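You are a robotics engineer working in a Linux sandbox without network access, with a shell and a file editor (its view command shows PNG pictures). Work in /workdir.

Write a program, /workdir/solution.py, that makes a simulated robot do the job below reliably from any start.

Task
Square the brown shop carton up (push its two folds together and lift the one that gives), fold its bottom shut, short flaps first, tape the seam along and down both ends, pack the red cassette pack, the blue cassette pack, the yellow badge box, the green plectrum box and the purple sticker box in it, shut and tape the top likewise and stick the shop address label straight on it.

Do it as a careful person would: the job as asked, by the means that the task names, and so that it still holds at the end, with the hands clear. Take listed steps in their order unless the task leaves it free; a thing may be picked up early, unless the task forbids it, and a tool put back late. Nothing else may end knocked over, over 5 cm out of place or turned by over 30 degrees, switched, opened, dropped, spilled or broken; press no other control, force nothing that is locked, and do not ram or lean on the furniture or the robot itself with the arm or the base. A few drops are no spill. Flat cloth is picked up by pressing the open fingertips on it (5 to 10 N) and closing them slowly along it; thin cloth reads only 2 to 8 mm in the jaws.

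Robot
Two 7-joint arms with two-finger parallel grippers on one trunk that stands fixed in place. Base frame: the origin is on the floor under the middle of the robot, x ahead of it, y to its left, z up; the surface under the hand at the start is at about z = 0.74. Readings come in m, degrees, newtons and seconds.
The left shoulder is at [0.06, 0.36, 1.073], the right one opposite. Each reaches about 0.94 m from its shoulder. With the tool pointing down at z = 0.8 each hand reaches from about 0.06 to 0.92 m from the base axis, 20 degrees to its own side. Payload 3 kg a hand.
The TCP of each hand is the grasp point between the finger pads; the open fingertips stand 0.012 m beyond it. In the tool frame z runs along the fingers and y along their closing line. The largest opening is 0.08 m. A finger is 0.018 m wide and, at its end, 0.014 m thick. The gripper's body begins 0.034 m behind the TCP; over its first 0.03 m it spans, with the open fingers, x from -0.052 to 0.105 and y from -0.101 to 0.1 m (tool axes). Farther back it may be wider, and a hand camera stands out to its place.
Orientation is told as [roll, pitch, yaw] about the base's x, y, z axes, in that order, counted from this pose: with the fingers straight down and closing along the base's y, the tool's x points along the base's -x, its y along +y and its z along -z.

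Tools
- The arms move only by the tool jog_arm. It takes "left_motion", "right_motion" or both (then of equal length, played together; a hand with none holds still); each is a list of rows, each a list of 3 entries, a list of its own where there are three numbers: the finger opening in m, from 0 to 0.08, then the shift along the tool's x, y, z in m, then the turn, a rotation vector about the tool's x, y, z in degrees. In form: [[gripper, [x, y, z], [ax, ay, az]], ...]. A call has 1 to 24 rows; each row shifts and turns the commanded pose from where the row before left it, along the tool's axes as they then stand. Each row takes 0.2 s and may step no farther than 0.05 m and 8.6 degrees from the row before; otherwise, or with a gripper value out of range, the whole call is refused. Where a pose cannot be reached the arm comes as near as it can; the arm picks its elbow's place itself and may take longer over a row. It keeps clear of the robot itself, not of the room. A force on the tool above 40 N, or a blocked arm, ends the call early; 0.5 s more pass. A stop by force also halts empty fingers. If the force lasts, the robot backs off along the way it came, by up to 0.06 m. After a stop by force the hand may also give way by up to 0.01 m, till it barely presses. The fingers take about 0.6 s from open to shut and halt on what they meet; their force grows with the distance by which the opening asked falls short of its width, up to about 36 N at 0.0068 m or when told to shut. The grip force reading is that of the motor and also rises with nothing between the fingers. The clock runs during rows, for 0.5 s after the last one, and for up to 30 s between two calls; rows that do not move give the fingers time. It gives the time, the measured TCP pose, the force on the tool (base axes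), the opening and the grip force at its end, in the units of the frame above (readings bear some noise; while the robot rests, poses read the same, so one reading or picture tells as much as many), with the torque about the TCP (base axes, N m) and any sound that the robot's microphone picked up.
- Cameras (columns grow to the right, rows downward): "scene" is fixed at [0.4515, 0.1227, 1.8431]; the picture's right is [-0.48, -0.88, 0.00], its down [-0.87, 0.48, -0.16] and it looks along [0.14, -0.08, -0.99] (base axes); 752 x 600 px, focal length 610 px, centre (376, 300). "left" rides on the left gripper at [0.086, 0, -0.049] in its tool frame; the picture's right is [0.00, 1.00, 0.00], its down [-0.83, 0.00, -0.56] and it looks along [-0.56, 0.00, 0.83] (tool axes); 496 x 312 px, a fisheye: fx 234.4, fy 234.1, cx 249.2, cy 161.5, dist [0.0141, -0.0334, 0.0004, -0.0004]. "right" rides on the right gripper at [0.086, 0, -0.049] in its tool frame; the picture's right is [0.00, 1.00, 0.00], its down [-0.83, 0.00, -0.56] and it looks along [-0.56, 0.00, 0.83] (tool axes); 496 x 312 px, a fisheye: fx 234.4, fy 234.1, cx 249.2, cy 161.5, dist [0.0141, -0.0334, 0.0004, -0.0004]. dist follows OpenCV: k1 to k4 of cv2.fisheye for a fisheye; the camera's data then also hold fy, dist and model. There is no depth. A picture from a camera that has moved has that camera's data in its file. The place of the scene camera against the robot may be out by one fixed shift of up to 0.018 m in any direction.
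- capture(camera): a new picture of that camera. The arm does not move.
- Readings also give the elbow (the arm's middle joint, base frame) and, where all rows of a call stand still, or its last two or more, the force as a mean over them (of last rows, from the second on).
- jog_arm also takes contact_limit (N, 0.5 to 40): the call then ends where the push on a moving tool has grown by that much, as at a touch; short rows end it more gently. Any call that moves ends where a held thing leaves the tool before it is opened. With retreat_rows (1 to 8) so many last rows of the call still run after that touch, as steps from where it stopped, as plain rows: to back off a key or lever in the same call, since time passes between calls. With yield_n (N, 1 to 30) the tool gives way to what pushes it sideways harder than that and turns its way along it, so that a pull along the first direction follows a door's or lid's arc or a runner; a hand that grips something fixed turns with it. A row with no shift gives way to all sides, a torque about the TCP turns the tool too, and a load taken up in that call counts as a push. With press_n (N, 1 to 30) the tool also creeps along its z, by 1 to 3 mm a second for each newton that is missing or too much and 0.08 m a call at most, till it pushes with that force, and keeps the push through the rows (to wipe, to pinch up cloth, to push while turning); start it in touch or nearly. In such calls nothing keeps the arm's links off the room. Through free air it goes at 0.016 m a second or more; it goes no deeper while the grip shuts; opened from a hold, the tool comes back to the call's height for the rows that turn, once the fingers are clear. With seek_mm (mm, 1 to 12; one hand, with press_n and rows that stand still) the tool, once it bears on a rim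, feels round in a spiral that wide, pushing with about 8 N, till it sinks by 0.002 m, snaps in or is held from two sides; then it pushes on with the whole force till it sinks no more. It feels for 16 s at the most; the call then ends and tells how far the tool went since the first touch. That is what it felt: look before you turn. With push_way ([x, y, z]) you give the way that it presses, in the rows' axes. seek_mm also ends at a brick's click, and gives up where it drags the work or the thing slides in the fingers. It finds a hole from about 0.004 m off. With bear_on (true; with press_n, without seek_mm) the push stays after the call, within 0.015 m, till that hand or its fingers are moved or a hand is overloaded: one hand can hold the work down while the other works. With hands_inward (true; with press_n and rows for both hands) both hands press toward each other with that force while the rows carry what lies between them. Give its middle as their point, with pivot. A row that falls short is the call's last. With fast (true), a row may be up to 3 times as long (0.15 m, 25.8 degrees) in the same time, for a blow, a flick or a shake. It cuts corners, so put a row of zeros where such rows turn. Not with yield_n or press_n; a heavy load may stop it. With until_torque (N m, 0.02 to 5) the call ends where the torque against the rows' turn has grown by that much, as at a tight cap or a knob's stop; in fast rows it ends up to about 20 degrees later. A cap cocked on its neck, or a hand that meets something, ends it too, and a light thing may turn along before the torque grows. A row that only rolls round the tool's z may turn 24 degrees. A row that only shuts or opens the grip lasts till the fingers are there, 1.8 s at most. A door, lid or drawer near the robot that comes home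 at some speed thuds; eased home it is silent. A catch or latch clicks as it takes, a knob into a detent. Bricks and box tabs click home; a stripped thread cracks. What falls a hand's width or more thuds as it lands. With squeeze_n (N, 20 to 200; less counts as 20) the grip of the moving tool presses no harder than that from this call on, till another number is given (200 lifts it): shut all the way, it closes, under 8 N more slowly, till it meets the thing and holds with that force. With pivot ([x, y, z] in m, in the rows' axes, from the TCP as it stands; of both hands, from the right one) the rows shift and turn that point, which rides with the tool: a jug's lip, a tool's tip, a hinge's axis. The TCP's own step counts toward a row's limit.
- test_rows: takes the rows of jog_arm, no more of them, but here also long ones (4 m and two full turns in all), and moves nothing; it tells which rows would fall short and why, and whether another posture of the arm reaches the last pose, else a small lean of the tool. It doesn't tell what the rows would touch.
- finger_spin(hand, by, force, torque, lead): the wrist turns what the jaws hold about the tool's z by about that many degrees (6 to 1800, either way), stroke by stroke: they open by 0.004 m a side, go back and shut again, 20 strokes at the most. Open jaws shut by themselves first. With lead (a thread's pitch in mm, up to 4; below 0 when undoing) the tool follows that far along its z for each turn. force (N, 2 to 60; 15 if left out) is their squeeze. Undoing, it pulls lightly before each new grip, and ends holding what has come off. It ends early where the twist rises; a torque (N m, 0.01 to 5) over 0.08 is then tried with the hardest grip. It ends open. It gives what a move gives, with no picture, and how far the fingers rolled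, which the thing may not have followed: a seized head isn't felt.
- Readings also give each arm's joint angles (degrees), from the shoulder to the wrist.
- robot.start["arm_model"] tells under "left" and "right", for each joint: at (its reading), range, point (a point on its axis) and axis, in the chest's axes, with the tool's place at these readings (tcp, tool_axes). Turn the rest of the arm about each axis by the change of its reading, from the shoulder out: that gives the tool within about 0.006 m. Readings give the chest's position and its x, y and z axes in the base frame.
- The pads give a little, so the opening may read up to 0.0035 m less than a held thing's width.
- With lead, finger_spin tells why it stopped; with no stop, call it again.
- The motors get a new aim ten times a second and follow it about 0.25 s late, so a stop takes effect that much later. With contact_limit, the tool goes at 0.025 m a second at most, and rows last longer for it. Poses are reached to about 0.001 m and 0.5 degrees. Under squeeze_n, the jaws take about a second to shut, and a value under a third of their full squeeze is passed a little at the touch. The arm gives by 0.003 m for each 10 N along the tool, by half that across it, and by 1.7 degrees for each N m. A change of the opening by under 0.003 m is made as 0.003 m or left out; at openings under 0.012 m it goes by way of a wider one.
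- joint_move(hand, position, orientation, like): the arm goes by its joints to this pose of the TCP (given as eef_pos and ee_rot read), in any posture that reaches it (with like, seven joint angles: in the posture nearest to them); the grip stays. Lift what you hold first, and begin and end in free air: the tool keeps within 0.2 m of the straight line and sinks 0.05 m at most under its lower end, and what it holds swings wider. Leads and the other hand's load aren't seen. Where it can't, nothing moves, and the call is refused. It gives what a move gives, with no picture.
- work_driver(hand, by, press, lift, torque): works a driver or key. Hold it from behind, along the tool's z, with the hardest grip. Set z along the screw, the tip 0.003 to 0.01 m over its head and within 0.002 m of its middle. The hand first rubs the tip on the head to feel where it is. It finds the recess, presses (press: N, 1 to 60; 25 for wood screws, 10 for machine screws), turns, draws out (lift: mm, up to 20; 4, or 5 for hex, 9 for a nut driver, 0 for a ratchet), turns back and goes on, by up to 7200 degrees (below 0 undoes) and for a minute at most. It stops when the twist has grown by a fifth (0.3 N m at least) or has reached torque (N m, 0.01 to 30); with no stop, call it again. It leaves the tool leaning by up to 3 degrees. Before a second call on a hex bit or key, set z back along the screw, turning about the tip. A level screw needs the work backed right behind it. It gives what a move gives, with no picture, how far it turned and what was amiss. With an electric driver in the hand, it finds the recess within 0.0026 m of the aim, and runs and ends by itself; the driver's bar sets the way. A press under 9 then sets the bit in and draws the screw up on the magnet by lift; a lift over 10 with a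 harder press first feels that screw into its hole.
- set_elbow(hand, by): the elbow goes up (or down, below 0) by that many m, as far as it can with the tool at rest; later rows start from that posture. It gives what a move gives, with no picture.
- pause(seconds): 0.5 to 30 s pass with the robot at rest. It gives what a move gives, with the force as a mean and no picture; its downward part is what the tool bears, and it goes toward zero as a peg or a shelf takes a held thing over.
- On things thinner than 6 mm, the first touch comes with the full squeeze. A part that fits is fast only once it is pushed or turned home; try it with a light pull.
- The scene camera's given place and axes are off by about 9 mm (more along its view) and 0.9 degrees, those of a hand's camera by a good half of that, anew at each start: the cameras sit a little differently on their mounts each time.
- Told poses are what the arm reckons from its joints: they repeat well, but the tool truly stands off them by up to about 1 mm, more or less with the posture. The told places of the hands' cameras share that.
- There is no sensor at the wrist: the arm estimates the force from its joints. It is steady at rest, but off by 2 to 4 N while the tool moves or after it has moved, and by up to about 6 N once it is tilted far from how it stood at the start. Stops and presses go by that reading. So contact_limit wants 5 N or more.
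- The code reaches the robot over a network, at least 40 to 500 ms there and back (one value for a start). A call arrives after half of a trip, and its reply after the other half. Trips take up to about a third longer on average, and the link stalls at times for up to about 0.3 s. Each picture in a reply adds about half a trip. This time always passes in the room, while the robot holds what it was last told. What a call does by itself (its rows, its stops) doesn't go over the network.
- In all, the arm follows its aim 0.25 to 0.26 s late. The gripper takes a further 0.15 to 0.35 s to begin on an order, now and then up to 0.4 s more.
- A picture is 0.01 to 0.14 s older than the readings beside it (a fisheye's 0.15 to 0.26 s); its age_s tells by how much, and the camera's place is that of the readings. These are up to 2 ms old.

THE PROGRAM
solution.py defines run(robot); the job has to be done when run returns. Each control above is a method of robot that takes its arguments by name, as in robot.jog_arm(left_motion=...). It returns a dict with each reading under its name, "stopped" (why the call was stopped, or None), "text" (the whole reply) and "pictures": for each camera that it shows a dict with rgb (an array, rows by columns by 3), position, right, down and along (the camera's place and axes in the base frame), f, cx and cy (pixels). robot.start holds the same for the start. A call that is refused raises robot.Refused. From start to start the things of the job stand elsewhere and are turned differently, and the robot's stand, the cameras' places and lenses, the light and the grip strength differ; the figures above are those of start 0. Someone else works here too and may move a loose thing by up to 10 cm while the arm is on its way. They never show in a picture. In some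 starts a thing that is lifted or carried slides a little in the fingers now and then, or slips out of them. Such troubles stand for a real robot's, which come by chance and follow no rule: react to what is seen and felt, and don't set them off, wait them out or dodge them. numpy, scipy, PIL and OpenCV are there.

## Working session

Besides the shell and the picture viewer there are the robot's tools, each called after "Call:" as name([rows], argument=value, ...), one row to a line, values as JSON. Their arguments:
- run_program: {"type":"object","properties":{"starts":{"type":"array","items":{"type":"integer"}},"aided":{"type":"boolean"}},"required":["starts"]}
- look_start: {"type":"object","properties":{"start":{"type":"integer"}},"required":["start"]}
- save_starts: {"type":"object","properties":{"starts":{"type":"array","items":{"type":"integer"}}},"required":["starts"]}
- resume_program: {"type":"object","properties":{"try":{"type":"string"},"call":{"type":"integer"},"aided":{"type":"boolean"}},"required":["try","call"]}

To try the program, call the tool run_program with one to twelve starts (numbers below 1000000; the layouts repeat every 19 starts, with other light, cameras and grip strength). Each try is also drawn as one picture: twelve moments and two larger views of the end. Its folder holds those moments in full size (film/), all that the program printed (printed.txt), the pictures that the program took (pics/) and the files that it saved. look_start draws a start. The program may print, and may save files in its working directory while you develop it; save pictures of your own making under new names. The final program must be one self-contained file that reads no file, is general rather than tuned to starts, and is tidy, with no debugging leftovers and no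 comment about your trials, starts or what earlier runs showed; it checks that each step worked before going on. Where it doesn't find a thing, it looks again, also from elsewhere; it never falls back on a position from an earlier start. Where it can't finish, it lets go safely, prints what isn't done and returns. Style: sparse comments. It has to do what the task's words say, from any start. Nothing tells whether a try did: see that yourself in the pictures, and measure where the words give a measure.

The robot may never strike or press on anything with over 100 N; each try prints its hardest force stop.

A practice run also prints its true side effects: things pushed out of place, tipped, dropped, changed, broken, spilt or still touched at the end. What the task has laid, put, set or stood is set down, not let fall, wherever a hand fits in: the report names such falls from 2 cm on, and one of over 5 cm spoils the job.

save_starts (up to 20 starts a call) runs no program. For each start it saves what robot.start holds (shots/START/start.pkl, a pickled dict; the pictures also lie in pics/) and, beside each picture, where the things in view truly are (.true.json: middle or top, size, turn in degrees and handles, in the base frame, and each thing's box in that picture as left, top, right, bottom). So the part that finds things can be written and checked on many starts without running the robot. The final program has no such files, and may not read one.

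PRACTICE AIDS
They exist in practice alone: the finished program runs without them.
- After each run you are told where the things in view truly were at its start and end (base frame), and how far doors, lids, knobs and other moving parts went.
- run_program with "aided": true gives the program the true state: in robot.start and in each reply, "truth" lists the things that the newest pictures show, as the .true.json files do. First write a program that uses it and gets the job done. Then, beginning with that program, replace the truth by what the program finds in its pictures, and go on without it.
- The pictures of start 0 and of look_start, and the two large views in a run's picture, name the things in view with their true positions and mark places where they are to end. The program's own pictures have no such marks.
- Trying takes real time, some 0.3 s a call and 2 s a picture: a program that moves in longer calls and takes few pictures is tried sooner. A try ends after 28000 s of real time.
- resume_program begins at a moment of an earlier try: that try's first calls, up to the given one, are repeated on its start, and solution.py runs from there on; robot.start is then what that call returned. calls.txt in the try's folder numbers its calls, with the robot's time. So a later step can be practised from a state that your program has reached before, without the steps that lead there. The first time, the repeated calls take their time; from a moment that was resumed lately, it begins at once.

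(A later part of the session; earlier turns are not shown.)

```bash
cd /workdir; ls; wc -l src/*.py
```

```text
__pycache__
bot.py
build.py
cfg.py
dev.py
dry.py
ed.py
ex.py
kin.py
last.sh
lay.py
layouts.pkl
layouts2.pkl
lib.py
logs.sh
mklay.py
mont.py
orth.py
pics
runs
shots
solution.py
src
start0
states
t1.py
tsee.py
v
x_job.py
x_survey.py
  162 src/a_geo.py
  110 src/b_things.py
  354 src/c_see.py
  265 src/d_arm.py
  152 src/e_world.py
  156 src/f_poses.py
  195 src/g_items.py
  230 src/h_carton.py
  153 src/i_flaps.py
  155 src/j_tape.py
   50 src/l_job.py
 1982 total
```

```bash
cd /workdir; cat src/a_geo.py src/b_things.py
```

```text
"""Squares, shuts, tapes, packs and labels the shop carton with two arms and their hand cameras."""
import itertools
from dataclasses import dataclass, field, replace

import cv2
import numpy as np
from scipy.spatial.transform import Rotation

X, Y, Z = np.eye(3)
HANDS = ("left", "right")
SIDE = {"left": -1, "right": 1}
OTHER = {"left": "right", "right": "left"}
TABLE = 0.74
DOWN = np.diag([-1.0, 1.0, -1.0])


class Setback(Exception):
    """A step did not go as planned."""


# ---------------------------------------------------------------- geometry


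def vec(*values):
    return np.array(values, float)


def norm(v):
    return float(np.linalg.norm(v))


def unit(v):
    return np.asarray(v, float) / norm(v)


def cos(deg):
    return np.cos(np.radians(deg))


def sin(deg):
    return np.sin(np.radians(deg))


def wrap(deg, period=360):
    return (deg + period / 2) % period - period / 2


def heading(deg):
    return vec(cos(deg), sin(deg), 0)


def bearing(v):
    return float(np.degrees(np.arctan2(v[1], v[0])))


def cross(a, b):
    return vec(a[1] * b[2] - a[2] * b[1], a[2] * b[0] - a[0] * b[2], a[0] * b[1] - a[1] * b[0])


def turn(axis, deg):
    x, y, z = unit(axis)
    k = np.array([[0, -z, y], [z, 0, -x], [-y, x, 0]])
    return np.eye(3) + sin(deg) * k + (1 - cos(deg)) * k @ k


def rotvec(R):
    return Rotation.from_matrix(R).as_rotvec(degrees=True)


def spun(v):
    return Rotation.from_rotvec(v, degrees=True).as_matrix()


def tool(roll, pitch, yaw):
    return Rotation.from_euler("xyz", [roll, pitch, yaw], degrees=True).as_matrix() @ DOWN


def aim(fingers, camera):
    """Tool axes with z along `fingers` and the hand camera on the side of `camera`."""
    z = unit(fingers)
    y = unit(cross(z, camera))
    return np.column_stack([cross(y, z), y, z])


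def at_height(p, z):
    return vec(p[0], p[1], z)


# Every shape is an array of boxes; a box is its centre and its three half axes.
CORNERS = np.array([(1, *s) for s in itertools.product((-1, 1), repeat=3)], float)
NOTHING = np.zeros((0, 4, 3))


def block(xs, ys, zs):
    spans = np.array([xs, ys, zs], float)
    return np.vstack([spans.mean(1), np.diag(np.abs(spans[:, 1] - spans[:, 0]) / 2)])[None]


def disc(x, y, radius, zs, n=8):
    long, wide = radius * cos(90 / n) ** 0.33, radius * sin(90 / n)
    bar = block((-long, long), (-wide, wide), zs)
    return np.concatenate([placed(bar, vec(x, y, 0), turn(Z, 180 * i / n)) for i in range(n)])


def placed(boxes, p, R):
    out = boxes @ R.T
    out[:, 0] += p
    return out


def corners(boxes):
    return (CORNERS @ boxes).reshape(-1, 3)


def grown(boxes, by):
    out = boxes.copy()
    out[:, 1:] *= 1 + by / np.linalg.norm(boxes[:, 1:], axis=2, keepdims=True)
    return out


def struck(origin, rays, boxes):
    """Which rays meet any of the boxes."""
    inverse = (boxes[:, 1:] / (boxes[:, 1:] ** 2).sum(2, keepdims=True)).astype(np.float32)
    start = inverse @ (origin - boxes[:, 0]).astype(np.float32)[..., None]
    slow = 1 / (inverse @ rays.T.astype(np.float32) + 1e-9)
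    middle, half = -start * slow, np.abs(slow)
    enter, leave = (middle - half).max(1), (middle + half).min(1)
    return ((enter < leave) & (leave > 0)).any(0)


def gap(a, b):
    """The room between two shapes, by separating axes; below 0 where they overlap."""
    if not len(a) or not len(b):
        return np.inf
    a, b = np.repeat(a, len(b), 0), np.tile(b, (len(a), 1, 1))
    mixed = np.cross(a[:, 1:, None], b[:, None, 1:]).reshape(-1, 9, 3)
    axes = np.concatenate([a[:, 1:], b[:, 1:], mixed], 1)
    axes = axes + 1e-12
    axes /= np.linalg.norm(axes, axis=2, keepdims=True)
    apart = np.abs(axes @ (a[:, 0] - b[:, 0])[..., None])[..., 0]
    spans = np.concatenate([a[:, 1:], b[:, 1:]], 1).transpose(0, 2, 1)
    return float((apart - np.abs(axes @ spans).sum(2)).max(1).min())


def hand_shape(p, R, opening):
    w = opening / 2
    parts = [
        block((-0.02, 0.02), (-0.103, 0.103), (-0.11, -0.034)),
        block((-0.052, -0.02), (-0.016, 0.016), (-0.08, -0.045)),
        block((0.02, 0.105), (-0.017, 0.017), (-0.09, -0.053)),
        block((-0.044, 0.044), (-0.044, 0.044), (-0.22, -0.11)),
    ]
    for s in (-1, 1):
        parts.append(block((-0.009, 0.009), (s * w, s * (w + 0.0145)), (-0.008, 0.012)))
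        parts.append(block((-0.011, 0.011), (s * w, s * (w + 0.026)), (-0.034, -0.008)))
    return placed(np.concatenate(parts), p, R)


def limb(a, b, radius, across):
    axes = aim(b - a, across)
    half = norm(b - a) / 2
    return placed(block((-radius, radius), (-radius, radius), (-half, half)), (a + b) / 2, axes)
from a_geo import *
# ---------------------------------------------------------------- the things of the job

ITEMS = {
    "red": ("red cassette pack", (0.109, 0.051, 0.070)),
    "blue": ("blue cassette pack", (0.109, 0.051, 0.070)),
    "yellow": ("yellow badge box", (0.070, 0.046, 0.034)),
    "green": ("green plectrum box", (0.056, 0.040, 0.026)),
    "purple": ("purple sticker box", (0.060, 0.044, 0.030)),
}
CARD = 0.003
FLAP = 0.081
UPRIGHT, LYING, UPTURNED = 0, 1, 2
# The tape gun lies on its side: x runs from the handle to the roller, the origin is under the roll.
GUN_RED = np.concatenate([block((-0.1895, -0.058), (-0.037, -0.015), (0.012, 0.046)),
                          disc(0, 0, 0.038, (0.052, 0.054))])
GUN_BODY = np.concatenate([block((-0.19, -0.056), (-0.039, -0.013), (0, 0.047)),
                           block((-0.056, 0.056), (-0.056, 0.056), (0, 0.058)),
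                           block((0.044, 0.118), (-0.072, -0.024), (0, 0.058))])
GUN_GRIP = vec(-0.07, -0.026, 0.029)
GUN_ROLLER = vec(0.1055, -0.0595, 0.026)
# The label sticks out of its feeder toward -x.
LABEL = block((-0.057, 0.057), (-0.038, 0.038), (0.0747, 0.0753))
FEEDER = block((-0.033, 0.085), (-0.06, 0.06), (0, 0.075))


@dataclass
class Thing:
    """A rigid thing on the table; its pose is x, y and yaw."""
    shape: np.ndarray
    pose: np.ndarray

    @property
    def foot(self):
        return at_height(self.pose, TABLE)

    @property
    def size(self):
        return 2 * np.diag(self.shape[0, 1:])

    def boxes(self, pose=None):
        pose = self.pose if pose is None else pose
        return placed(self.shape, at_height(pose, TABLE), turn(Z, pose[2]))


def brick(size):
    return block((-size[0] / 2, size[0] / 2), (-size[1] / 2, size[1] / 2), (0, size[2]))


@dataclass
class Carton:
    """Its pose is x, y, yaw, the angle of its corners, and how far each flap is folded in.

    Flaps count left, right, back, front, first at the bottom and then at the top. The place is
    that of its middle once it is square; `roll` counts quarter turns away from upright.
    """
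    pose: np.ndarray
    roll: int = LYING
    sealed: bool = False

    @property
    def u(self):
        return heading(self.pose[2])

    @property
    def v(self):
        return heading(self.pose[2] + 90)

    @property
    def centre(self):
        height = 0.083 if self.roll % 2 else 0.05 if self.sealed and self.roll == UPRIGHT else 0.128
        return at_height(self.pose, TABLE + height)

    @property
    def flaps(self):
        """The angles of the flaps at the end that is up; writing to them changes the carton."""
        return self.pose[4:8] if self.roll == UPTURNED else self.pose[8:12]

    def moved(self, x, y, yaw):
        return replace(self, pose=np.r_[x, y, yaw, self.pose[3:]])

    def boxes(self, pose=None):
        pose = self.pose if pose is None else pose
        side = vec(cos(pose[3]), -sin(pose[3]), 0)
        ends = vec(-sin(pose[3]), -cos(pose[3]), 0)
        front = 0.08 * Y
        middles = np.array([front - 0.11 * X + 0.08 * side, front + 0.11 * X + 0.08 * side,
                            front + 0.16 * side, front])
        along = np.array([0.08 * side, 0.08 * side, 0.11 * X, 0.11 * X])
        out = np.array([ends, -ends, -Y, Y])
        hinge = vec(0.044, 0.044, 0.048, 0.048)[:, None] * Z
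        narrow = vec(0.962, 0.962, 0.973, 0.973)[:, None]
        half = CARD / 2
        parts = [np.stack([middles + half * out, along, hinge, half * out], 1)]
        for end, angles in ((-1, pose[4:8, None]), (1, pose[8:12, None])):
            rise = end * cos(angles) * Z - sin(angles) * out
            face = end * sin(angles) * Z + cos(angles) * out
            centres = middles + end * hinge + FLAP / 2 * rise + half * face
            parts.append(np.stack([centres, narrow * along, FLAP / 2 * rise, half * face], 1))
        axes = turn(Z, pose[2]) @ turn(X, -90 * self.roll)
        return placed(np.concatenate(parts), at_height(pose, self.centre[2]), axes)


def flat_carton(x, y, yaw):
    return Carton(np.r_[x, y, yaw, 2.0, np.zeros(8)])


def open_carton(place):
    """Upright on its taped bottom, with the top flaps spread."""
    return Carton(np.r_[place, 90, [90] * 4, -66, -66, -57, -57], UPRIGHT, True)
```

```bash
cd /workdir; cat src/d_arm.py
```

```text
from c_see import *
# ---------------------------------------------------------------- moving

# Joint angles that pick a posture: fingers down, fingers inward from the side, and holding the gun up.
POSTURES = {
    "down": {"left": (0, -5, 10, 130, 0, 50, 42), "right": (10, -5, 0, 130, 0, 50, 24)},
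    "inward": {"left": (-10, -12, 22, 152, 95, 60, 46), "right": (10, -12, -22, 152, 70, 60, 46)},
    "gun": {"right": (20, -42, 3, 164, -146, 37, -34)},
}
SWIVELS = sorted(itertools.product((0, 25, -25, 50, -50), (0, 60, -60)), key=norm)
HOME = {"left": (vec(0.38, 0.32, 1.12), DOWN), "right": (vec(0.38, -0.42, 1.12), DOWN)}


class Arm:
    """Kinematics of one arm; angles in degrees."""

    def __init__(self, start, hand):
        self.hand, model = hand, start["arm_model"][hand]
        chest, origin = np.array(start["chest axes"]).T, np.array(start["chest position"])
        self.zero = np.array(model["at"])
        self.low, self.high = np.array(model["range"], float).T
        self.points = np.array(model["point"]) @ chest.T + origin
        self.axes = np.array([unit(a) for a in model["axis"]]) @ chest.T
        self.tcp, self.tool = chest @ model["tcp"] + origin, chest @ np.array(model["tool_axes"]).T

    def forward(self, q):
        """TCP, tool axes, joint places and joint axes."""
        M, shift, points, axes = np.eye(3), np.zeros(3), np.zeros((7, 3)), np.zeros((7, 3))
        for i, step in enumerate(spun(self.axes * (q - self.zero)[:, None])):
            points[i], axes[i] = M @ self.points[i] + shift, M @ self.axes[i]
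            M = M @ step
            shift = points[i] - M @ self.points[i]
        return M @ self.tcp + shift, M @ self.tool, points, axes

    def toward(self, q, p, R):
        """The shortest joint step toward a pose, how far off it is, and the steps that leave the tool still."""
        tcp, axes, points, joints = self.forward(q)
        error = np.r_[p - tcp, 0.3 * np.radians(rotvec(R @ axes.T))]
        J = np.vstack([np.cross(joints, tcp - points).T, 0.3 * joints.T])
        inverse = J.T @ np.linalg.inv(J @ J.T + 1e-4 * np.eye(6))
        return np.degrees(inverse @ error), norm(error), np.eye(7) - inverse @ J

    def solve(self, p, R, like, change=0):
        """Joint angles for a pose, near `like` and off the limits; None if it is out of reach."""
        q = np.array(POSTURES[like][self.hand] if isinstance(like, str) else like, float) + change
        if isinstance(like, str) and like == "down":
            q[6] = wrap(q[6] - SIDE[self.hand] * bearing(-R[:, 0]) + 45) - 45
        middle, half = (self.high + self.low) / 2, (self.high - self.low) / 2
        for i in range(36):
            step, error, idle = self.toward(q, p, R)
            if error < 5e-4 and i > 16:
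                return q
            if i < 16:
                step -= idle @ (1000 * ((q - middle) / half) ** 7 / half)
            q = np.clip(q + step * min(1, 23 / (np.abs(step).max() + 1e-9)), self.low, self.high)
        return None

    def follow(self, poses, q):
        """The joint angles that straight moves through the poses lead to, as far as they are in reach."""
        path = [q]
        for p, R, *_ in poses:
            p0, R0 = self.forward(q)[:2]
            twist = rotvec(R0.T @ R)
            count = int(max(norm(p - p0) / 0.015, norm(twist) / 5)) + 1
            for t in np.r_[np.arange(1, count + 1) / count, 1]:
                step, error, _ = self.toward(q, p0 + (p - p0) * t, R0 @ spun(twist * t))
                q = q + step * min(1, 23 / (np.abs(step).max() + 1e-9))
            if error > 0.01:
                break
            path.append(q)
        return path

    def posture(self, poses, like, obstacles):
        """The posture for the first pose from which the others are reached best, and how well, up to 1."""
        best = None, -np.inf
        for elbow, wrist in SWIVELS:
            q = self.solve(*poses[0][:2], like, vec(elbow, 0, -elbow, 0, wrist, 0, -wrist))
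            if q is None and not elbow and not wrist:
                break
            path = self.follow(poses[1:], q) if q is not None else []
            if len(path) == len(poses):
                ease = min(1, *(min(self.slack(q) / 12, gap(self.links(q), obstacles) / 0.04) for q in path))
                if ease > best[1] + 0.05:
                    best = q, ease
            if best[1] > 0.95:
                break
        return best

    def slack(self, q):
        return min(np.min(q - self.low), np.min(self.high - q))

    def links(self, q):
        p, R, points, axes = self.forward(q)
        elbow, wrist, plate = points[3], points[5], points[5] + 0.088 * axes[5]
        return np.concatenate([
            limb(points[1], points[2], 0.055, axes[3]),
            limb(elbow - 0.11 * axes[3], elbow + 0.11 * axes[3], 0.055, axes[4]),
            limb(wrist + 0.38 * axes[4], wrist - 0.045 * axes[4], 0.048, axes[5]),
            limb(plate + 0.2 * axes[4], plate - 0.04 * axes[4], 0.04, axes[5]),
            limb(p - 0.2 * R[:, 2], p - 0.3 * R[:, 2], 0.045, axes[5]),
        ])

    def shape(self, q, opening):
        return np.concatenate([hand_shape(*self.forward(q)[:2], opening), self.links(q)])


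class Rig:
    """The robot, with what it was last told and what it last read."""

    def __init__(self, robot):
        self.robot = robot
        self.reading = robot.start
        self.arms = {h: Arm(robot.start, h) for h in HANDS}
        self.lenses = {h: Lens(robot.start["pictures"][h]) for h in HANDS}
        self.told = {h: self.pose(h) for h in HANDS}
        self.opening = {h: 0.08 for h in HANDS}
        self.sounds = []
        self.wall = 0.55

    def pose(self, hand):
        return np.array(self.reading[hand + "_eef_pos"]), tool(*self.reading[hand + "_ee_rot"])

    def force(self, hand):
        return np.array(self.reading[hand + "_force"])

    def width(self, hand):
        return self.reading[hand + "_width"]

    def joints(self, hand):
        return np.array(self.reading[hand + "_joint angles"], float)

    def shape(self, hand):
        links = self.arms[hand].links(self.joints(hand))
        return np.concatenate([hand_shape(*self.pose(hand), self.width(hand)), links])

    def call(self, control, **arguments):
        try:
            reply = getattr(self.robot, control)(**arguments)
        except self.robot.Refused as refusal:
            raise Setback(f"{control} was refused: {refusal}") from refusal
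        if "left_eef_pos" in reply:
            self.reading = {k: reply[k] for k in reply if k.startswith(HANDS)}
        self.sounds += [line for line in reply["text"].splitlines() if "heard" in line]
        return reply

    def heard(self, sound):
        return any(sound in line for line in self.sounds)

    def pause(self, seconds):
        self.call("pause", seconds=seconds)

    def picture(self, hand, load=NOTHING):
        """A picture and the shape of what of the robot may stand in it."""
        picture = self.call("capture", camera=hand)["pictures"][hand]
        own = hand_shape(*self.pose(hand), self.width(hand))[[0, 4, 5, 6, 7]]
        own = np.concatenate([own, placed(load, *self.pose(hand))])
        return dict(picture), self.lenses[hand], grown(np.concatenate([own, self.shape(OTHER[hand])]), 0.003)

    def go(self, step=0.04, deg=8, dwell=0, left=None, right=None, **options):
        """Straight moves through waypoints (position, axes[, opening]), in rows of the given size.

        With a contact_limit it tells whether the tool touched something; any other stop is a setback.
        """
        ways = {h: [w] if isinstance(w, tuple) else w for h, w in zip(HANDS, (left, right)) if w is not None}
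        paths = {h: [(*self.told[h], self.opening[h])] for h in ways}
        for waypoints in zip(*ways.values()):
            legs = [(path, *path[-1], w) for path, w in zip(paths.values(), waypoints)]
            count = max(max(norm(w[0] - p) / step, norm(rotvec(R.T @ w[1])) / deg) for _, p, R, _, w in legs)
            count = max(1, int(np.ceil(count - 0.02)))
            for path, p, R, opening, w in legs:
                twist, opening = rotvec(R.T @ w[1]), w[2] if len(w) > 2 else opening
                path += [(p + (w[0] - p) * t, R @ spun(twist * t), opening) for t in np.arange(1, count + 1) / count]
        paths = {h: path + path[-1:] * dwell for h, path in paths.items()}
        if "left" in paths:
            self.mind_wall(paths["left"])
        total = len(next(iter(paths.values()))) - 1
        for chunk in np.array_split(np.arange(1, total + 1), -(-total // 24)):
            motions = {}
            for h, path in paths.items():
                motions[h + "_motion"] = [
                    [float(opening), (R0.T @ (p - p0)).tolist(), rotvec(R0.T @ R).tolist()]
                    for (p0, R0, _), (p, R, opening) in zip(path[chunk[0] - 1:], path[chunk[0]:chunk[-1] + 1])]
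                self.told[h], self.opening[h] = path[chunk[-1]][:2], path[chunk[-1]][2]
            stopped = self.call("jog_arm", **motions, **options)["stopped"]
            short = [h for h in paths if self.astray(h)]
            for h in paths if stopped else short:
                self.told[h] = self.pose(h)
            if stopped and "contact_limit" in options and "left the" not in stopped:
                return True
            if stopped or short:
                raise Setback(stopped or f"the {short[0]} hand fell short")
        return False

    def mind_wall(self, poses):
        arm = self.arms["left"]
        reaches = [corners(arm.links(q))[:, 1].max() for q in arm.follow(poses[::2], self.joints("left"))]
        if max(reaches) > max(self.wall - 0.005, reaches[0] + 0.005):
            raise Setback("the left arm would touch the wall")

    def astray(self, hand):
        (p, R), (aim_p, aim_R) = self.pose(hand), self.told[hand]
        return norm(p - aim_p) > 0.006 + 0.0007 * norm(self.force(hand)) or norm(rotvec(R.T @ aim_R)) > 8

    def move(self, hand, waypoints, **options):
        return self.go(**{hand: waypoints}, **options)

    def both(self, poses, **options):
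        """Moves both hands through a list of {hand: waypoint}."""
        return self.go(**{h: [pose[h] for pose in poses] for h in HANDS}, **options)

    def shift(self, hand, by, **options):
        p, R = self.told[hand]
        return self.move(hand, (p + by, R), **options)

    def fingers(self, hand, opening, **options):
        self.move(hand, (*self.told[hand], opening), dwell=5, **options)

    def route(self, hand, goal, obstacles, load):
        """A way in joint space that keeps off the obstacles, as short legs."""
        arm, start = self.arms[hand], self.joints(hand)
        obstacles = np.concatenate([obstacles, self.shape(OTHER[hand])])

        def raised(q, by):
            p, R = arm.forward(q)[:2]
            return arm.solve(p + by * Z, R, q)

        def room(q):
            carried = placed(load, *arm.forward(q)[:2])
            return gap(np.concatenate([arm.shape(q, self.opening[hand]), carried]), obstacles)

        home = arm.solve(*HOME[hand], "down")
        wanted = min(0.04, room(start) - 0.005, room(goal) - 0.005)
        best, best_room = None, -np.inf
        for by, via in itertools.product((0, 0.08, 0.16), ([], [home])):
            stops = [start, *([raised(start, by)] if by else []), *via, *([raised(goal, by)] if by else []), goal]
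            stops = [q for q in stops if q is not None]
            way = [a + (b - a) * t for a, b in zip(stops, stops[1:])
                   for t in np.linspace(0, 1, 4 * int(np.abs(b - a).max() / 50 + 1) + 1)[1:]]
            least = min(room(q) for q in way)
            if least > best_room:
                best, best_room = way[3::4], least
            if least > wanted:
                break
        if best_room < min(0, wanted):
            raise Setback(f"no free way for the {hand} arm")
        return best

    def travel(self, hand, pose, like, obstacles, load=NOTHING, then=()):
        """Goes by the joints to a pose in free air, in a posture near `like` that suits the poses to follow."""
        arm = self.arms[hand]
        goal, ease = arm.posture([pose, *then], like, obstacles)
        if ease < 0:
            raise Setback(f"out of the {hand} arm's reach")
        if len(pose) > 2 and pose[2] != self.opening[hand]:
            self.fingers(hand, pose[2])
        if np.abs(goal - self.joints(hand)).max() < 2:
            return self.move(hand, pose[:2])
        way = self.route(hand, goal, obstacles, load)
        for q in way:
            p, R = pose[:2] if q is way[-1] else arm.forward(q)[:2]
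            angles = Rotation.from_matrix(R @ DOWN).as_euler("xyz", degrees=True)
            reply = self.call("joint_move", hand=hand, position=p.tolist(), orientation=angles.tolist(), like=q.tolist())
            self.told[hand] = self.pose(hand) if reply["stopped"] else (p, R)
            if reply["stopped"]:
                raise Setback(reply["stopped"])
```

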